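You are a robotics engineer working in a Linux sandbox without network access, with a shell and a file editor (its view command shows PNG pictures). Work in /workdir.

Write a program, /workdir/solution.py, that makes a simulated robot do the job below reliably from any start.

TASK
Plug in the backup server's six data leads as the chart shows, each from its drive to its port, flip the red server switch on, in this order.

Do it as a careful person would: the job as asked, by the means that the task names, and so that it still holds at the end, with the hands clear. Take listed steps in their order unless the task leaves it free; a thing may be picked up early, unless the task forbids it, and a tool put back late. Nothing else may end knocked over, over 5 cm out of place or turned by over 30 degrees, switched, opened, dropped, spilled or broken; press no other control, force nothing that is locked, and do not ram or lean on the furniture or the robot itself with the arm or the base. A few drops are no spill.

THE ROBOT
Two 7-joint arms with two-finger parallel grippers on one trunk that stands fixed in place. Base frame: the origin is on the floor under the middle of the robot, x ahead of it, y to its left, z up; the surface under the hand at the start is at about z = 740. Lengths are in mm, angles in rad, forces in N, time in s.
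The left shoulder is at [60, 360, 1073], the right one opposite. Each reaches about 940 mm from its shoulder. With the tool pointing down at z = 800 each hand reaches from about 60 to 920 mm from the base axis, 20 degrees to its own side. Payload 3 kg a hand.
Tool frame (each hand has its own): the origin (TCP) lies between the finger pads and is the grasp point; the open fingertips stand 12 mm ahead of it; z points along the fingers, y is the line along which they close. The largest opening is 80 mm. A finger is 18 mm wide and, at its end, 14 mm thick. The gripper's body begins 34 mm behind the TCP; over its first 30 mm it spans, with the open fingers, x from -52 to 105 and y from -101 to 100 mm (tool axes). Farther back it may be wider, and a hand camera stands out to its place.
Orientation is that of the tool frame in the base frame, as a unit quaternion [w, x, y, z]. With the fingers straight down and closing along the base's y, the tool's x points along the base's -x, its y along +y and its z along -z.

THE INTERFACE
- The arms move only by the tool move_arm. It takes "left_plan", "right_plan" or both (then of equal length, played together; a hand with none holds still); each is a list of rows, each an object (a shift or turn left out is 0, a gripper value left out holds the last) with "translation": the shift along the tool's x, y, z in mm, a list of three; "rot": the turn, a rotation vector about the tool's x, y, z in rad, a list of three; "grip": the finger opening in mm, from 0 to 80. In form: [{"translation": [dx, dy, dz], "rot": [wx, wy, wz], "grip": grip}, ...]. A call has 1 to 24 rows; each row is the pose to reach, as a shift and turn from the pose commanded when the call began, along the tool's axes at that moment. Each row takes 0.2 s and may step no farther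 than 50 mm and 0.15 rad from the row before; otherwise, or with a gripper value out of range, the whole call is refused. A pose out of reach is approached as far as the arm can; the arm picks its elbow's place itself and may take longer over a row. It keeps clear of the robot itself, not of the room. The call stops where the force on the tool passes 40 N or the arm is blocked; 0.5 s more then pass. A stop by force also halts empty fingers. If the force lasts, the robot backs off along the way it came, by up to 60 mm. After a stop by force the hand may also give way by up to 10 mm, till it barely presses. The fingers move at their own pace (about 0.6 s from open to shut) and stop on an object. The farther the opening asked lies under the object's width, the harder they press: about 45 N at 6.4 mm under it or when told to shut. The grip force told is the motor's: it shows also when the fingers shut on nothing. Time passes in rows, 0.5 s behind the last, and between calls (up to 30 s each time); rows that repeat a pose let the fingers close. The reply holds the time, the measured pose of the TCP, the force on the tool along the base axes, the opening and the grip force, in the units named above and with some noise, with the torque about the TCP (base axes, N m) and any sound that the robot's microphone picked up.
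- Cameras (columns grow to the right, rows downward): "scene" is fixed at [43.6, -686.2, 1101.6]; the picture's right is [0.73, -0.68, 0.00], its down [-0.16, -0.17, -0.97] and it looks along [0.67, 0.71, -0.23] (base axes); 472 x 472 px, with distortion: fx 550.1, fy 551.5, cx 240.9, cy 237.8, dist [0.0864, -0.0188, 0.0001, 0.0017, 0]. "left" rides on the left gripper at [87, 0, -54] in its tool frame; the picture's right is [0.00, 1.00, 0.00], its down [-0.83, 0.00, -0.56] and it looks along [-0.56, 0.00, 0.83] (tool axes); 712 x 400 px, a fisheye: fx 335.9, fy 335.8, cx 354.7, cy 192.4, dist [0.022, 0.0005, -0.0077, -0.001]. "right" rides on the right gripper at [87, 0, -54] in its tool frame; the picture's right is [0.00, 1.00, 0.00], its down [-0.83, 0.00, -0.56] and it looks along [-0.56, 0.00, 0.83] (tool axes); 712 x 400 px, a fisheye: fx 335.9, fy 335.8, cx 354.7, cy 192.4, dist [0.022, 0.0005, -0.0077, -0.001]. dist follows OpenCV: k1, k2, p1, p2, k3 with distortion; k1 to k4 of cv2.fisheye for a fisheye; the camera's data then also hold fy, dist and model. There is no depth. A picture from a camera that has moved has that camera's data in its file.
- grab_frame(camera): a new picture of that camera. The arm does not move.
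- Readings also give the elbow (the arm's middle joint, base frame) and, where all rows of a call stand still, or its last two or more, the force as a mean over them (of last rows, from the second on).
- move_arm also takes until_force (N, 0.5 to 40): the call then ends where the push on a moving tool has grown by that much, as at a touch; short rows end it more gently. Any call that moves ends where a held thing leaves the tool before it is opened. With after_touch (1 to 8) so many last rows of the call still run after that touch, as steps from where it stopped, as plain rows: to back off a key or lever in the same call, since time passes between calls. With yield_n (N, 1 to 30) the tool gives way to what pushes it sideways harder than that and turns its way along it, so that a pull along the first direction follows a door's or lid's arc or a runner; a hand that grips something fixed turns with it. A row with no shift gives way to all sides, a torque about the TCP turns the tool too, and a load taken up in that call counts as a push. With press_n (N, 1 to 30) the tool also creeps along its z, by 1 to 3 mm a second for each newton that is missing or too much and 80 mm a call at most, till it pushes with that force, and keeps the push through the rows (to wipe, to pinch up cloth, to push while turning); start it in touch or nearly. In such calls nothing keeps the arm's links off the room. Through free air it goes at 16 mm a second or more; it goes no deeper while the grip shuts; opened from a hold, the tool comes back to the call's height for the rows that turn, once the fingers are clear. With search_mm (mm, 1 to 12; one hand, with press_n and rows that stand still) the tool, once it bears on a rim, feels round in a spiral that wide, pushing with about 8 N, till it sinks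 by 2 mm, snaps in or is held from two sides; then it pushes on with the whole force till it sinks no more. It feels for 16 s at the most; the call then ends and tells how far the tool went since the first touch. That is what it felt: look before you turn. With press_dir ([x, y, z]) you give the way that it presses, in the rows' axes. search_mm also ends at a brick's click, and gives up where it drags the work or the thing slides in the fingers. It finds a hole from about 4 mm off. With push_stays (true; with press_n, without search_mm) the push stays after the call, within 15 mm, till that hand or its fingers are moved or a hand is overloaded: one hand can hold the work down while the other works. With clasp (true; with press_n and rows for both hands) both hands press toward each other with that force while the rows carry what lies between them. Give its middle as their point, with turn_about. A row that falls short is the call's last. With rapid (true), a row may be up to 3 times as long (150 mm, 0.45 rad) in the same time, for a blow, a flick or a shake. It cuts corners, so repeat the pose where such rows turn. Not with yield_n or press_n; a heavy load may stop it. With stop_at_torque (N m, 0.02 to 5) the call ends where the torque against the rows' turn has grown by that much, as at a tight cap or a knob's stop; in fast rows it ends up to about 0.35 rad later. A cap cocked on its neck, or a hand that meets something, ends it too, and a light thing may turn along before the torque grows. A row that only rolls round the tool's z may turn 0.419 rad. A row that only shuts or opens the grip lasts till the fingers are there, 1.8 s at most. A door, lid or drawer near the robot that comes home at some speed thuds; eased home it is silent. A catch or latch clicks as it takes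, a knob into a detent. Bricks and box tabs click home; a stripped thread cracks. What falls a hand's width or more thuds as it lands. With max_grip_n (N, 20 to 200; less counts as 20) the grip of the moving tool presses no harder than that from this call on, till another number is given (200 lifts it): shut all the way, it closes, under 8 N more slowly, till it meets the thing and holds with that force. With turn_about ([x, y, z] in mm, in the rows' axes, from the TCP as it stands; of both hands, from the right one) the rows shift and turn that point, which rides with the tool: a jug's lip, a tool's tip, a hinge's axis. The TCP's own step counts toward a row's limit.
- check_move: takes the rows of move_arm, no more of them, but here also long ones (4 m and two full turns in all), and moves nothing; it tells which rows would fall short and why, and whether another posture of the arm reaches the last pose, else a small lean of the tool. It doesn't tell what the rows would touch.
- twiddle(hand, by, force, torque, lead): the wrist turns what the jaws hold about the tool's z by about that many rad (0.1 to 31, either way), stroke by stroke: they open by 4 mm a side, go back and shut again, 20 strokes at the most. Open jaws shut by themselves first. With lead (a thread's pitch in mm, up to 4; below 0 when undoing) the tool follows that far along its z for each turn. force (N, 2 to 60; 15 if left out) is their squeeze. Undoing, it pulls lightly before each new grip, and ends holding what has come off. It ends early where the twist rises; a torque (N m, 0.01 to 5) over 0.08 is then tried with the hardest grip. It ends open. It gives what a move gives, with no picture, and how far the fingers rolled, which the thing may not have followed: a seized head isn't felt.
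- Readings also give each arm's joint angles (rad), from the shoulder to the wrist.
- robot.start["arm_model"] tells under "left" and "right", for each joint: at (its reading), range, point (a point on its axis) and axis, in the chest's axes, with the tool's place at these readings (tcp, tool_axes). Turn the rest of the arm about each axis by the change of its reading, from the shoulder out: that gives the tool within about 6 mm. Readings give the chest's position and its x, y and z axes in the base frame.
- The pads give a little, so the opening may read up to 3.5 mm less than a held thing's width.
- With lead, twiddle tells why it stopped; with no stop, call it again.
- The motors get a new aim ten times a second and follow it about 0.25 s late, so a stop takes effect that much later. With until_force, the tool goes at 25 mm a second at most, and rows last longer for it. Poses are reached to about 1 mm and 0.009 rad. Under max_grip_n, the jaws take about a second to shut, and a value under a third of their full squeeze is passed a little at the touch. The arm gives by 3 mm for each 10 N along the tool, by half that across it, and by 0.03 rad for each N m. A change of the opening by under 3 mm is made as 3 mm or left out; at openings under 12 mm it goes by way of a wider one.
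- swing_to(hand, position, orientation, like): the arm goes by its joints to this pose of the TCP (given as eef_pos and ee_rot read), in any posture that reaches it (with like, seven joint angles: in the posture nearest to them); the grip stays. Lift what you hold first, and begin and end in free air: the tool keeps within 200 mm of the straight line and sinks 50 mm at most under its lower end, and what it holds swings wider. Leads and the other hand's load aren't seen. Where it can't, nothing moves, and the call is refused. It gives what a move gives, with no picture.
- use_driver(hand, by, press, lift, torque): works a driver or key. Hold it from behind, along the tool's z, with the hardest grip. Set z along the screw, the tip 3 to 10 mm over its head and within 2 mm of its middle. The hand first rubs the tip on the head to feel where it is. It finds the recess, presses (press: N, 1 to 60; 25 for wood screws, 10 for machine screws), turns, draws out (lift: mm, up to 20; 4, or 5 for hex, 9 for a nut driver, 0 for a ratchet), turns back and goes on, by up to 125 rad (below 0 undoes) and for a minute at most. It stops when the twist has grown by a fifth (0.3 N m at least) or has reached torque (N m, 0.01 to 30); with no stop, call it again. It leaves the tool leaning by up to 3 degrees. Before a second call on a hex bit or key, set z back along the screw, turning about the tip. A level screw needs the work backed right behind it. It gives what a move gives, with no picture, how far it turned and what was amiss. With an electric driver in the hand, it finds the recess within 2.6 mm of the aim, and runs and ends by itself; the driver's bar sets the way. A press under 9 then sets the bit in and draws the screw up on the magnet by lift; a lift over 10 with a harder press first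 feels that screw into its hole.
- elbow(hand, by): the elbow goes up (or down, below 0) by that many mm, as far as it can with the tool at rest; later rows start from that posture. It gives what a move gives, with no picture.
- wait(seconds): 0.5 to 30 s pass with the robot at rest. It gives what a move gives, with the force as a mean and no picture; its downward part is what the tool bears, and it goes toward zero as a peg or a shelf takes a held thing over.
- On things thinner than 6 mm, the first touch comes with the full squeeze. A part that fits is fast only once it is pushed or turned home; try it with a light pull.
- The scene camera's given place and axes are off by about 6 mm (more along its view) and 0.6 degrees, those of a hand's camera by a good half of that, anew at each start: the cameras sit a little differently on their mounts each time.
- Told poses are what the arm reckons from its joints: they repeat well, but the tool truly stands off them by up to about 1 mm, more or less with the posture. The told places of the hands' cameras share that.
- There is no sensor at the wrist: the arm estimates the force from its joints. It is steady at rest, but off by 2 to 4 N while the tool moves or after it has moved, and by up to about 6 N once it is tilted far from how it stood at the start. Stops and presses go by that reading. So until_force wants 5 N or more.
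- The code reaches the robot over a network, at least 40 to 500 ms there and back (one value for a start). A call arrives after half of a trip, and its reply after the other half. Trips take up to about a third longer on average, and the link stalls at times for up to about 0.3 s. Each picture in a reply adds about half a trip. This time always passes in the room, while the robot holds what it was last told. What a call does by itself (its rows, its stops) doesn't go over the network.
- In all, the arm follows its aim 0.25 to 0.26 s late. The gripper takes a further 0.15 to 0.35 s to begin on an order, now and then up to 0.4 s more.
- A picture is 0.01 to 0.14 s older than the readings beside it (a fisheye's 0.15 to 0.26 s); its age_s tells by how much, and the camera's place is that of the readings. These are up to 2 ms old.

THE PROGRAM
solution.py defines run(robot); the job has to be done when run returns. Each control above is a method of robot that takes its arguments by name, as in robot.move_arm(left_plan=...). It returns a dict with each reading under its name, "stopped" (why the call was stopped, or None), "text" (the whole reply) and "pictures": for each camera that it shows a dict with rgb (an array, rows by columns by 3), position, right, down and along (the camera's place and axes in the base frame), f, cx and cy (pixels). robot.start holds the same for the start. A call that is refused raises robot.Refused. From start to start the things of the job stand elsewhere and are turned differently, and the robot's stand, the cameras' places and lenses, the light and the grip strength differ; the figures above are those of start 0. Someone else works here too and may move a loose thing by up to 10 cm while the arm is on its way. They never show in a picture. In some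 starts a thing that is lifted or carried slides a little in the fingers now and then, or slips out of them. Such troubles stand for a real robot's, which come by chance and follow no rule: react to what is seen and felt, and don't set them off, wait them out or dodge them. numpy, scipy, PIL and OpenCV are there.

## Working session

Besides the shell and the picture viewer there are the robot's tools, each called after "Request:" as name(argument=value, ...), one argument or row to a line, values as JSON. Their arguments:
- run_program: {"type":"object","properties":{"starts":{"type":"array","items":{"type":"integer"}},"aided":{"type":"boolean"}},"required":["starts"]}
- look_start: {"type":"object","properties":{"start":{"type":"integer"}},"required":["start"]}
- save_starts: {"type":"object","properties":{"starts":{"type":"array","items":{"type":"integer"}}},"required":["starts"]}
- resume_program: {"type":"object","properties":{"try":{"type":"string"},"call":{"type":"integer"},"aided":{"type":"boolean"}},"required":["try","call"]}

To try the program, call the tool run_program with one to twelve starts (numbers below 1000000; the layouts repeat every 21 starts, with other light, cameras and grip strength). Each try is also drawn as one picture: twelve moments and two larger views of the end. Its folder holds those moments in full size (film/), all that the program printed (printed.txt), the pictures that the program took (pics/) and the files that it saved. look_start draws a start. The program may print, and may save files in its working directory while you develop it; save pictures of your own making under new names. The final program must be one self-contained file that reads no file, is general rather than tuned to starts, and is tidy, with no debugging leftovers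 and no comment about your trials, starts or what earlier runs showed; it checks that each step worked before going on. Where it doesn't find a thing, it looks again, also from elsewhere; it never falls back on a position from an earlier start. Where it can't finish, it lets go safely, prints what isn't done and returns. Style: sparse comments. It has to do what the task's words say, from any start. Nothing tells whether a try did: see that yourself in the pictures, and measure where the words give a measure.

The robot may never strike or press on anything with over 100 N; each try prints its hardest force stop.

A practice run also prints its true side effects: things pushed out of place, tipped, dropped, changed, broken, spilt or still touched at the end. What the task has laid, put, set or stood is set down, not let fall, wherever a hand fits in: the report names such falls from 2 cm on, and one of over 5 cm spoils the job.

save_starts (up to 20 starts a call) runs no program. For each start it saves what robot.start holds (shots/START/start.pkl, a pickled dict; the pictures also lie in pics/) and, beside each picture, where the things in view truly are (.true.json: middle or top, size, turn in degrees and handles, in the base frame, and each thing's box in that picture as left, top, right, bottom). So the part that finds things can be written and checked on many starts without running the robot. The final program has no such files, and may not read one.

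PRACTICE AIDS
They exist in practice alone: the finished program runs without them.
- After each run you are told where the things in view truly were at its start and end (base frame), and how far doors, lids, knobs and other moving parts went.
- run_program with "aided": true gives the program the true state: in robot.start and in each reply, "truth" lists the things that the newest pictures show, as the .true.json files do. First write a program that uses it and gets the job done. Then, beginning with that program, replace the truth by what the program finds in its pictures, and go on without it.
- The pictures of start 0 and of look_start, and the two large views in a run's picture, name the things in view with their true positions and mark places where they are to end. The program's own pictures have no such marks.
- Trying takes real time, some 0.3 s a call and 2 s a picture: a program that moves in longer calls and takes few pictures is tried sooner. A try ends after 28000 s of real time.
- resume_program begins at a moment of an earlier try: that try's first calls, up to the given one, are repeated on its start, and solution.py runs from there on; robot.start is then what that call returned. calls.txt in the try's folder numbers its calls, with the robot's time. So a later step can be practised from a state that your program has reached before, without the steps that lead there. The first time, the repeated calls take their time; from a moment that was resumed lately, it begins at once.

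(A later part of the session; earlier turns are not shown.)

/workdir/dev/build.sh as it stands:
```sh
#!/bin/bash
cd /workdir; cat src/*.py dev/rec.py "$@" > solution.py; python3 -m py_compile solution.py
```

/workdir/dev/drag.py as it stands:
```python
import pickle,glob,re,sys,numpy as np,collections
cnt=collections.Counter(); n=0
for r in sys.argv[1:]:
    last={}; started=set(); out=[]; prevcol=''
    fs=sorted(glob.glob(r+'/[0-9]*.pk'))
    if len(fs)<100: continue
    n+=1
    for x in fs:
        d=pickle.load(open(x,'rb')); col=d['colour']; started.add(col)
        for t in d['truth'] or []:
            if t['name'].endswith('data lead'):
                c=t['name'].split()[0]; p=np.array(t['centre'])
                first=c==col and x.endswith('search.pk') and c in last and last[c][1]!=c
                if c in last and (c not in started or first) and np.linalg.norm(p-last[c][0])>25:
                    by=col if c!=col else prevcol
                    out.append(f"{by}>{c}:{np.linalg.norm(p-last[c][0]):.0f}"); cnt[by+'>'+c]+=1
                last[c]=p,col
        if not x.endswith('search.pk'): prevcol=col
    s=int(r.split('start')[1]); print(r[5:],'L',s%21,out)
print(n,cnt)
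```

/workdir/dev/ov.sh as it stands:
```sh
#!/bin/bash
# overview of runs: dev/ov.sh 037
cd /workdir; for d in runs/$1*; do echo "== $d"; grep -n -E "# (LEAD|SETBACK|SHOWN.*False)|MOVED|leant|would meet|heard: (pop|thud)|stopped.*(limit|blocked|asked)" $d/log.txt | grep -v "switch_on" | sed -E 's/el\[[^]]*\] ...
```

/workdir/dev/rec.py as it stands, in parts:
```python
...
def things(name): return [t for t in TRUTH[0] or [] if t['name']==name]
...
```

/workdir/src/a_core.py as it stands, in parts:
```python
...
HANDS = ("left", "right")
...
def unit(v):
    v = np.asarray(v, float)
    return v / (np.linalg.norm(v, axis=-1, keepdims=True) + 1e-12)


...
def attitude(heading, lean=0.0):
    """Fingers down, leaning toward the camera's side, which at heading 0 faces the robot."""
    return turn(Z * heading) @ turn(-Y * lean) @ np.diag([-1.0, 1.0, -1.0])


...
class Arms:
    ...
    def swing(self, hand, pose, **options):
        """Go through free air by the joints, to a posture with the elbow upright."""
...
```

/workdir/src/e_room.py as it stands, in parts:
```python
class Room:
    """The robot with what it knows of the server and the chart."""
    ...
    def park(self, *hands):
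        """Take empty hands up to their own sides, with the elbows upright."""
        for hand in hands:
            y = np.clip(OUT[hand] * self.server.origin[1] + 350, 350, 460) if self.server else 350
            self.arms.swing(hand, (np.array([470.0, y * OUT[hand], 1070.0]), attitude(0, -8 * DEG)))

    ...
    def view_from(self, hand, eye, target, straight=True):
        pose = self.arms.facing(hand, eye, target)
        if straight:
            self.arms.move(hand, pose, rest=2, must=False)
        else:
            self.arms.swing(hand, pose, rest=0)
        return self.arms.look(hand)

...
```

View /workdir/runs/045_start8/sc.png

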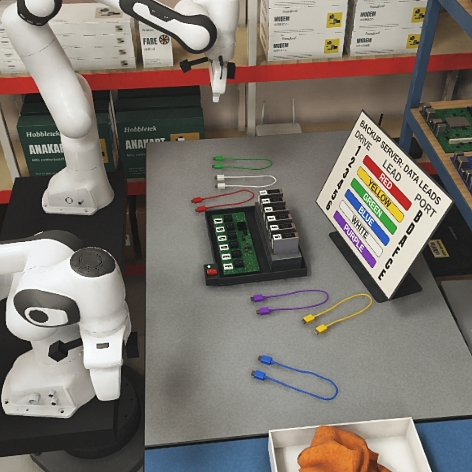

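```bash
cd /workdir; cat > dev/full.py <<'E'
_sw=Room.switch_on
def _switch(self):
    r=_sw(self)
    if self.arms.robot.start.get('truth'):
        with suppress(Setback):
            self.view_from('left',np.array([400.,450,1200]),np.array([900.,600,1100]),straight=False)
            sc=self.arms.robot.start['pictures']['scene']; eye=np.array(sc['position']); mid=self.server(60,0,820)
            p=mid+unit(eye-mid)*330; p[2]=max(p[2]-90,900)
            self.arms.swing('right',(p,attitude(0)),rest=0)
            self.arms.robot.grab_frame(camera='scene')
            self.view_from('right',*self.server((-170,-170,850),(-60,-330,760)),straight=False)
            print('switch truth',[t.get('now') for t in things('red server switch')],len(TRUTH[0])); self.park(*HANDS)
    return r
Room.switch_on=_switch
_run=run
def run(robot):
    try: _run(robot)
    except Exception: print(_tb.format_exc()[-900:])
E
dev/build.sh dev/full.py; cp -r src dev/src_047
```

```text
(no output)
```

Request:
run_program(
  starts=[63,78,77,46,73,97,80,44],
  aided=true,
)

```text
start 63: the program ran to its end; ended at 1286 s after 747 calls; force stops 0; side effects: none; picture: runs/047_start63/film.png
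truly, at the start (base frame, mm): red data lead middle [552.0, 209.0, 743.0]; red plug middle [449.0, 239.0, 746.0], turned -98.0 degrees; red plug middle [442.0, 192.0, 746.0], turned -98.0 degrees; yellow data lead middle [603.0, -272.0, 743.0]; yellow plug middle [510.0, -216.0, 746.0], turned -112.0 degrees; yellow plug middle [493.0, -261.0, 746.0], turned -112.0 degrees; green data lead middle [682.0, 455.0, 744.0]; green plug middle [603.0, 533.0, 746.0], turned -125.0 degrees; green plug middle [587.0, 499.0, 746.0], turned -128.0 degrees; blue data lead middle [778.0, -306.0, 743.0]; blue plug middle [669.0, -317.0, 746.0], turned -71.0 degrees; blue plug middle [684.0, -363.0, 746.0], turned -71.0 degrees; white data lead middle [703.0, 378.0, 744.0]; white plug middle [597.0, 381.0, 746.0], turned -78.0 degrees; white plug middle [597.0, 341.0, 746.0], turned -84.0 degrees; purple data lead middle [582.0, -53.0, 743.0]
truly, at the end (base frame, mm): red data lead middle [719.0, 134.0, 839.0]; red plug middle [639.0, 94.0, 792.0], turned 179.0 degrees; red plug middle [778.0, 132.0, 870.0], turned 177.0 degrees; yellow data lead middle [733.0, 10.0, 868.0]; yellow plug middle [777.0, 92.0, 870.0], turned 177.0 degrees; yellow plug middle [638.0, 14.0, 792.0], turned -1.0 degrees; green data lead middle [726.0, 131.0, 875.0]; green plug middle [640.0, 134.0, 792.0], turned 0.0 degrees; green plug middle [777.0, 52.0, 870.0], turned 179.0 degrees; blue data lead middle [710.0, 14.0, 849.0]; blue plug middle [638.0, -66.0, 792.0], turned -179.0 degrees; blue plug middle [776.0, 12.0, 870.0], turned 1.0 degrees; white data lead middle [742.0, 57.0, 874.0]; white plug middle [639.0, 54.0, 792.0], turned -179.0 degrees; white plug middle [776.0, -28.0, 870.0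], turned 0.0 degrees; purple data lead middle [727.0, 3.0, 878.0]
truly, parts that move: red server switch turns from 0 (shut) to 26 (open) degrees: -0 at the start, -0 to 26 on the way, 26 at the end
switch truth [26.0] 16
All six leads are plugged in, and the server is on.

start 78: the program ran to its end; ended at 1188 s after 705 calls; force stops 0; side effects: none; picture: runs/047_start78/film.png
truly, at the start (base frame, mm): red data lead middle [489.0, -10.0, 743.0]; red plug middle [412.0, 69.0, 746.0], turned -123.0 degrees; red plug middle [386.0, 29.0, 746.0], turned -123.0 degrees; yellow data lead middle [561.0, -418.0, 743.0]; yellow plug middle [460.0, -370.0, 746.0], turned -99.0 degrees; yellow plug middle [453.0, -425.0, 746.0], turned -106.0 degrees; green data lead middle [534.0, 318.0, 744.0]; green plug middle [443.0, 384.0, 746.0], turned -112.0 degrees; green plug middle [430.0, 337.0, 746.0], turned -113.0 degrees; blue data lead middle [537.0, -443.0, 744.0]; blue plug middle [434.0, -480.0, 746.0], turned -57.0 degrees; blue plug middle [460.0, -521.0, 746.0], turned -58.0 degrees; white data lead middle [565.0, 240.0, 744.0]; white plug middle [467.0, 283.0, 747.0], turned -94.0 degrees; white plug middle [454.0, 239.0, 746.0], turned -103.0 degrees; purple data lead middle [509.0, -263.0, 743.0]
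truly, at the end (base frame, mm): red data lead middle [689.0, -90.0, 879.0]; red plug middle [742.0, -21.0, 870.0], turned 178.0 degrees; red plug middle [602.0, -57.0, 792.0], turned -2.0 degrees; yellow data lead middle [672.0, -121.0, 856.0]; yellow plug middle [600.0, -137.0, 792.0], turned 177.0 degrees; yellow plug middle [740.0, -61.0, 870.0], turned 177.0 degrees; green data lead middle [672.0, -100.0, 863.0]; green plug middle [739.0, -101.0, 870.0], turned 178.0 degrees; green plug middle [603.0, -17.0, 792.0], turned -4.0 degrees; blue data lead middle [672.0, -140.0, 844.0]; blue plug middle [598.0, -217.0, 792.0], turned -180.0 degrees; blue plug middle [738.0, -141.0, 870.0], turned -1.0 degrees; white data lead middle [705.0, -93.0, 863.0]; white plug middle [601.0, -97.0, 792.0], turned -180.0 degrees; white plug middle [737.0, -181.0, 870.0], turned -1.0 degrees; purple data lead middle [677.0, -215.0, 848.0]
truly, parts that move: red server switch turns from 0 (shut) to 26 (open) degrees: 26 at the start, 26 to 26 on the way, 26 at the end
switch truth [26.0] 16
All six leads are plugged in, and the server is on.

start 77: the program ran to its end; ended at 1401 s after 825 calls; force stops 0; side effects: none; picture: runs/047_start77/film.png
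truly, at the start (base frame, mm): red data lead middle [567.0, 102.0, 743.0]; red plug middle [459.0, 86.0, 746.0], turned -69.0 degrees; red plug middle [476.0, 41.0, 746.0], turned -69.0 degrees; yellow data lead middle [650.0, -378.0, 743.0]; yellow plug middle [542.0, -396.0, 746.0], turned -68.0 degrees; yellow plug middle [561.0, -441.0, 746.0], turned -68.0 degrees; green data lead middle [630.0, 280.0, 743.0]; green plug middle [541.0, 344.0, 746.0], turned -113.0 degrees; green plug middle [522.0, 300.0, 746.0], turned -113.0 degrees; blue data lead middle [552.0, -488.0, 743.0]; blue plug middle [443.0, -474.0, 746.0], turned -85.0 degrees; blue plug middle [448.0, -522.0, 746.0], turned -85.0 degrees; white data lead middle [665.0, 185.0, 743.0]; white plug middle [568.0, 235.0, 746.0], turned -105.0 degrees; white plug middle [556.0, 189.0, 746.0], turned -105.0 degrees; purple data lead middle [567.0, -260.0, 743.0]
truly, at the end (base frame, mm): red data lead middle [713.0, -34.0, 870.0]; red plug middle [661.0, -43.0, 792.0], turned -172.0 degrees; red plug middle [792.0, 18.0, 870.0], turned -172.0 degrees; yellow data lead middle [769.0, -113.0, 874.0]; yellow plug middle [798.0, -21.0, 870.0], turned -172.0 degrees; yellow plug middle [673.0, -121.0, 792.0], turned 7.0 degrees; green data lead middle [730.0, -78.0, 871.0]; green plug middle [804.0, -61.0, 870.0], turned -173.0 degrees; green plug middle [655.0, -3.0, 792.0], turned 7.0 degrees; blue data lead middle [746.0, -127.0, 840.0]; blue plug middle [809.0, -100.0, 870.0], turned 10.0 degrees; blue plug middle [686.0, -201.0, 792.0], turned 11.0 degrees; white data lead middle [770.0, -63.0, 874.0]; white plug middle [667.0, -82.0, 792.0], turned -169.0 degrees; white plug middle [816.0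, -140.0, 871.0], turned 11.0 degrees; purple data lead middle [760.0, -118.0, 887.0]
truly, parts that move: red server switch turns from 0 (shut) to 26 (open) degrees: 25.8 at the start, 25.8 to 25.8 on the way, 25.8 at the end
switch truth [25.8] 16
All six leads are plugged in, and the server is on.

start 46: the program ran to its end; ended at 1451 s after 836 calls; force stops 0; side effects: none; picture: runs/047_start46/film.png
truly, at the start (base frame, mm): red data lead middle [636.0, 187.0, 743.0]; red plug middle [528.0, 171.0, 746.0], turned -69.0 degrees; red plug middle [545.0, 126.0, 746.0], turned -69.0 degrees; yellow data lead middle [726.0, -405.0, 743.0]; yellow plug middle [620.0, -381.0, 746.0], turned -90.0 degrees; yellow plug middle [619.0, -429.0, 746.0], turned -90.0 degrees; green data lead middle [696.0, 282.0, 743.0]; green plug middle [611.0, 351.0, 746.0], turned -117.0 degrees; green plug middle [590.0, 309.0, 746.0], turned -117.0 degrees; blue data lead middle [643.0, -471.0, 743.0]; blue plug middle [540.0, -427.0, 746.0], turned -95.0 degrees; blue plug middle [536.0, -475.0, 746.0], turned -95.0 degrees; white data lead middle [718.0, 146.0, 743.0]; white plug middle [611.0, 165.0, 746.0], turned -88.0 degrees; white plug middle [613.0, 117.0, 746.0], turned -87.0 degrees; purple data lead middle [830.0, -330.0, 743.0]
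truly, at the end (base frame, mm): red data lead middle [672.0, -72.0, 885.0]; red plug middle [740.0, -11.0, 870.0], turned 169.0 degrees; red plug middle [597.0, -24.0, 792.0], turned -12.0 degrees; yellow data lead middle [644.0, -90.0, 871.0]; yellow plug middle [581.0, -103.0, 792.0], turned 168.0 degrees; yellow plug middle [732.0, -50.0, 870.0], turned 167.0 degrees; green data lead middle [646.0, -82.0, 868.0]; green plug middle [724.0, -90.0, 870.0], turned 168.0 degrees; green plug middle [604.0, 15.0, 792.0], turned -13.0 degrees; blue data lead middle [645.0, -100.0, 865.0]; blue plug middle [566.0, -180.0, 792.0], turned -10.0 degrees; blue plug middle [717.0, -129.0, 870.0], turned -10.0 degrees; white data lead middle [692.0, -81.0, 873.0]; white plug middle [589.0, -63.0, 792.0], turned 171.0 degrees; white plug middle [709.0, -168.0, 870.0], turned -9.0 degrees; purple data lead middle [657.0, -131.0, 897.0]
truly, parts that move: red server switch turns from 0 (shut) to 26 (open) degrees: -0 at the start, -0 to 26 on the way, 26 at the end
switch truth [26.0] 9
All six leads are plugged in, and the server is on.

start 73: the program ran to its end; ended at 1450 s after 886 calls; force stops 0; side effects: none; picture: runs/047_start73/film.png
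truly, at the start (base frame, mm): red data lead middle [553.0, 37.0, 743.0]; red plug middle [463.0, 99.0, 746.0], turned -110.0 degrees; red plug middle [445.0, 55.0, 746.0], turned -113.0 degrees; yellow data lead middle [542.0, -405.0, 743.0]; yellow plug middle [433.0, -392.0, 746.0], turned -84.0 degrees; yellow plug middle [438.0, -440.0, 746.0], turned -84.0 degrees; green data lead middle [558.0, 262.0, 743.0]; green plug middle [469.0, 326.0, 746.0], turned -113.0 degrees; green plug middle [450.0, 281.0, 746.0], turned -113.0 degrees; blue data lead middle [591.0, -560.0, 743.0]; blue plug middle [490.0, -518.0, 746.0], turned -100.0 degrees; blue plug middle [482.0, -565.0, 746.0], turned -100.0 degrees; white data lead middle [563.0, 152.0, 743.0]; white plug middle [478.0, 220.0, 746.0], turned -116.0 degrees; white plug middle [457.0, 177.0, 746.0], turned -116.0 degrees; purple data lead middle [556.0, -328.0, 743.0]
truly, at the end (base frame, mm): red data lead middle [700.0, -48.0, 881.0]; red plug middle [752.0, 24.0, 870.0], turned -176.0 degrees; red plug middle [617.0, -26.0, 792.0], turned 4.0 degrees; yellow data lead middle [717.0, -107.0, 885.0]; yellow plug middle [755.0, -16.0, 870.0], turned -176.0 degrees; yellow plug middle [622.0, -106.0, 792.0], turned 2.0 degrees; green data lead middle [676.0, -68.0, 861.0]; green plug middle [758.0, -56.0, 870.0], turned -177.0 degrees; green plug middle [614.0, 14.0, 792.0], turned 2.0 degrees; blue data lead middle [696.0, -118.0, 839.0]; blue plug middle [761.0, -96.0, 870.0], turned 6.0 degrees; blue plug middle [629.0, -186.0, 792.0], turned 6.0 degrees; white data lead middle [723.0, -51.0, 862.0]; white plug middle [620.0, -66.0, 792.0], turned -174.0 degrees; white plug middle [764.0, -136.0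, 870.0], turned 4.0 degrees; purple data lead middle [706.0, -112.0, 893.0]
switch truth [] 16
All six leads are plugged in, and the server is on.

start 97: the program ran to its end; ended at 1341 s after 725 calls; force stops 0; side effects: none; picture: runs/047_start97/film.png
truly, at the start (base frame, mm): red data lead middle [602.0, 91.0, 743.0]; red plug middle [519.0, 163.0, 746.0], turned -119.0 degrees; red plug middle [496.0, 121.0, 746.0], turned -119.0 degrees; yellow data lead middle [623.0, -396.0, 743.0]; yellow plug middle [518.0, -366.0, 746.0], turned -93.0 degrees; yellow plug middle [515.0, -414.0, 746.0], turned -93.0 degrees; green data lead middle [537.0, 353.0, 743.0]; green plug middle [433.0, 321.0, 746.0], turned -60.0 degrees; green plug middle [456.0, 279.0, 746.0], turned -60.0 degrees; blue data lead middle [739.0, -629.0, 743.0]; blue plug middle [670.0, -543.0, 746.0], turned -128.0 degrees; blue plug middle [640.0, -581.0, 746.0], turned -128.0 degrees; white data lead middle [718.0, 298.0, 743.0]; white plug middle [609.0, 287.0, 746.0], turned -72.0 degrees; white plug middle [624.0, 242.0, 746.0], turned -72.0 degrees; purple data lead middle [578.0, -228.0, 743.0]
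truly, at the end (base frame, mm): red data lead middle [751.0, -42.0, 891.0]; red plug middle [811.0, 26.0, 870.0], turned 178.0 degrees; red plug middle [672.0, -9.0, 792.0], turned -3.0 degrees; yellow data lead middle [764.0, -99.0, 875.0]; yellow plug middle [809.0, -15.0, 870.0], turned 177.0 degrees; yellow plug middle [668.0, -89.0, 792.0], turned -4.0 degrees; green data lead middle [744.0, -17.0, 848.0]; green plug middle [673.0, 31.0, 792.0], turned 178.0 degrees; green plug middle [808.0, -54.0, 870.0], turned 176.0 degrees; blue data lead middle [739.0, -109.0, 840.0]; blue plug middle [806.0, -94.0, 870.0], turned -1.0 degrees; blue plug middle [666.0, -169.0, 792.0], turned 0.0 degrees; white data lead middle [776.0, -54.0, 874.0]; white plug middle [670.0, -49.0, 792.0], turned 179.0 degrees; white plug middle [805.0, -134.0, 870.0], turned -1.0 degrees; purple data lead middle [744.0, -169.0, 845.0]
truly, parts that move: red server switch turns from 0 (shut) to 26 (open) degrees: 26 at the start, 26 to 26 on the way, 26 at the end
switch truth [26.0] 16
All six leads are plugged in, and the server is on.

start 80: the program ran to its end; ended at 1598 s after 785 calls; force stops 0; side effects: none; picture: runs/047_start80/film.png
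truly, at the start (base frame, mm): red data lead middle [651.0, 130.0, 744.0]; red plug middle [574.0, 208.0, 746.0], turned -124.0 degrees; red plug middle [548.0, 168.0, 746.0], turned -123.0 degrees; yellow data lead middle [708.0, -391.0, 743.0]; yellow plug middle [609.0, -345.0, 746.0], turned -102.0 degrees; yellow plug middle [599.0, -392.0, 746.0], turned -102.0 degrees; green data lead middle [707.0, 401.0, 743.0]; green plug middle [606.0, 442.0, 746.0], turned -99.0 degrees; green plug middle [598.0, 395.0, 746.0], turned -99.0 degrees; blue data lead middle [719.0, -524.0, 743.0]; blue plug middle [622.0, -474.0, 746.0], turned -105.0 degrees; blue plug middle [610.0, -520.0, 746.0], turned -105.0 degrees; white data lead middle [589.0, 208.0, 743.0]; white plug middle [502.0, 274.0, 746.0], turned -115.0 degrees; white plug middle [482.0, 230.0, 746.0], turned -115.0 degrees; purple data lead middle [531.0, -152.0, 743.0]
truly, at the end (base frame, mm): red data lead middle [667.0, 7.0, 867.0]; red plug middle [615.0, 2.0, 792.0], turned -176.0 degrees; red plug middle [748.0, 57.0, 870.0], turned -175.0 degrees; yellow data lead middle [719.0, -73.0, 876.0]; yellow plug middle [753.0, 17.0, 870.0], turned -175.0 degrees; yellow plug middle [624.0, -77.0, 792.0], turned 5.0 degrees; green data lead middle [679.0, -34.0, 876.0]; green plug middle [757.0, -23.0, 870.0], turned -176.0 degrees; green plug middle [611.0, 42.0, 792.0], turned 4.0 degrees; blue data lead middle [687.0, -58.0, 870.0]; blue plug middle [632.0, -157.0, 792.0], turned 8.0 degrees; blue plug middle [761.0, -63.0, 870.0], turned 8.0 degrees; white data lead middle [724.0, -22.0, 874.0]; white plug middle [621.0, -38.0, 792.0], turned -173.0 degrees; white plug middle [766.0, -102.0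, 870.0], turned 7.0 degrees; purple data lead middle [677.0, -114.0, 871.0]
truly, parts that move: red server switch turns from 0 (shut) to 26 (open) degrees: 26 at the start, 26 to 26 on the way, 26 at the end
switch truth [26.0] 16
All six leads are plugged in, and the server is on.

start 44: the program ran to its end; ended at 1399 s after 748 calls; force stops 1, the hardest at 40 N; side effects: none; picture: runs/047_start44/film.png
truly, at the start (base frame, mm): red data lead middle [596.0, 181.0, 745.0]; red plug middle [487.0, 166.0, 746.0], turned -68.0 degrees; red plug middle [505.0, 121.0, 746.0], turned -69.0 degrees; yellow data lead middle [599.0, -449.0, 743.0]; yellow plug middle [506.0, -392.0, 746.0], turned -109.0 degrees; yellow plug middle [490.0, -437.0, 746.0], turned -109.0 degrees; green data lead middle [748.0, 328.0, 743.0]; green plug middle [640.0, 344.0, 746.0], turned -86.0 degrees; green plug middle [643.0, 296.0, 746.0], turned -86.0 degrees; blue data lead middle [657.0, -529.0, 743.0]; blue plug middle [550.0, -507.0, 746.0], turned -89.0 degrees; blue plug middle [550.0, -555.0, 746.0], turned -89.0 degrees; white data lead middle [628.0, 209.0, 743.0]; white plug middle [544.0, 279.0, 746.0], turned -116.0 degrees; white plug middle [522.0, 236.0, 746.0], turned -114.0 degrees; purple data lead middle [642.0, -323.0, 743.0]
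truly, at the end (base frame, mm): red data lead middle [669.0, -12.0, 870.0]; red plug middle [756.0, 27.0, 870.0], turned -1.0 degrees; red plug middle [618.0, -14.0, 792.0], turned -1.0 degrees; yellow data lead middle [714.0, -99.0, 877.0]; yellow plug middle [756.0, -13.0, 870.0], turned 179.0 degrees; yellow plug middle [619.0, -94.0, 792.0], turned 0.0 degrees; green data lead middle [675.0, -56.0, 877.0]; green plug middle [757.0, -53.0, 870.0], turned 178.0 degrees; green plug middle [618.0, 26.0, 792.0], turned -2.0 degrees; blue data lead middle [681.0, -80.0, 871.0]; blue plug middle [619.0, -174.0, 792.0], turned 2.0 degrees; blue plug middle [757.0, -93.0, 870.0], turned 1.0 degrees; white data lead middle [724.0, -51.0, 874.0]; white plug middle [619.0, -54.0, 792.0], turned -178.0 degrees; white plug middle [757.0, -133.0, 870.0], turned 1.0 degrees; purple data lead middle [694.0, -104.0, 905.0]
truly, parts that move: red server switch turns from 0 (shut) to 26 (open) degrees: 26 at the start, 26 to 26 on the way, 26 at the end
switch truth [26.0] 13
All six leads are plugged in, and the server is on.
```

```bash
cd /workdir; dev/ov.sh 047; python3 dev/drag.py runs/047* | tail -30
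```

```text
== runs/047_start44
15:blue 
121: 232.2 bpress move l p[ 616 -174  801] hd0 ln47 w11.2 F[-2 -1  1]  the left tool went since the first touch: [3.2, -0.3, -8.7] | heard: snap | | stopped in row 8 (left hand): the force on the tool passed it
127:white 254:green 368:yellow 473:red 583:purple 
== runs/047_start46
15:blue 127:white 254:green 367:yellow 486:red 
532:   # SETBACK let_hang the plug slipped out of the right hand
606:   # SETBACK to_drive the plug slipped out of the left hand
668:purple 
== runs/047_start63
15:blue 125:white 241:green 
275: 484.1 gpick move l p[559 425 769] hd-107 ln0 w26.0 F[ 2 -1  2]  stopped in row 6 (left hand): the force on the tool changed by as much as was asked
380:yellow 498:red 608:purple 
== runs/047_start73
15:blue 126:white 263:green 
361:   # SETBACK to_port the plug slipped out of the right hand
380: 626.0 gunplug move l p[757 -50 907] hd-86 ln50 w16.1 F[ 0 -2 -1]  heard: pop
484:yellow 
557:   # SETBACK to_drive the plug slipped out of the right hand
625:red 
638:1032.1 rdraw_out move l p[371 234 786] hd-21 ln20 w16.1 F[ 0 -1 -1]  stopped in row 13 (left hand): the force on the tool changed by as much as was asked
749:purple 
== runs/047_start77
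15:blue 130:white 
174:   # SETBACK let_hang the plug slipped out of the right hand
333:green 444:yellow 544:red 
591:   # SETBACK let_hang the plug slipped out of the right hand
693:purple 
== runs/047_start78
15:blue 
28:  61.1 bhoist move r p[ 409 -400 1286] hd90 ln0 w16.1 F[ 0  1 -2]  heard: thud
130:white 245:green 352:yellow 448:red 560:purple 
== runs/047_start80
15:blue 143:white 281:green 391:yellow 501:red 
511:1018.7 rpick move l p[538 142 764] hd-7 ln0 w25.2 F[-1  2  0]  stopped in row 8 (left hand): the force on the tool changed by as much as was asked
516:1027.7 rpick move l p[566 138 764] hd-7 ln0 w15.1 F[1 2 3]  stopped in row 7 (left hand): the force on the tool changed by as much as was asked
518:   # SETBACK pick the red plug was not taken
535:1079.0 rpick move l p[552 171 764] hd-38 ln0 w25.2 F[0 2 2]  stopped in row 8 (left hand): the force on the tool changed by as much as was asked
638:purple 
== runs/047_start97
15:blue 124:white 241:green 351:yellow 458:red 
471: 853.3 rdraw_out move l p[430 223 785] hd-29 ln20 w15.9 F[ 2 -1  1]  stopped in row 8 (left hand): the force on the tool changed by as much as was asked
584:purple 
047_start44 L 2 ['white>red:238']
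047_start46 L 4 []
047_start63 L 0 ['white>green:193']
047_start73 L 10 []
047_start77 L 14 []
047_start78 L 15 ['blue>yellow:149', 'white>green:152']
047_start80 L 17 []
047_start97 L 13 []
8 Counter({'white>green': 2, 'white>red': 1, 'blue>yellow': 1})
```

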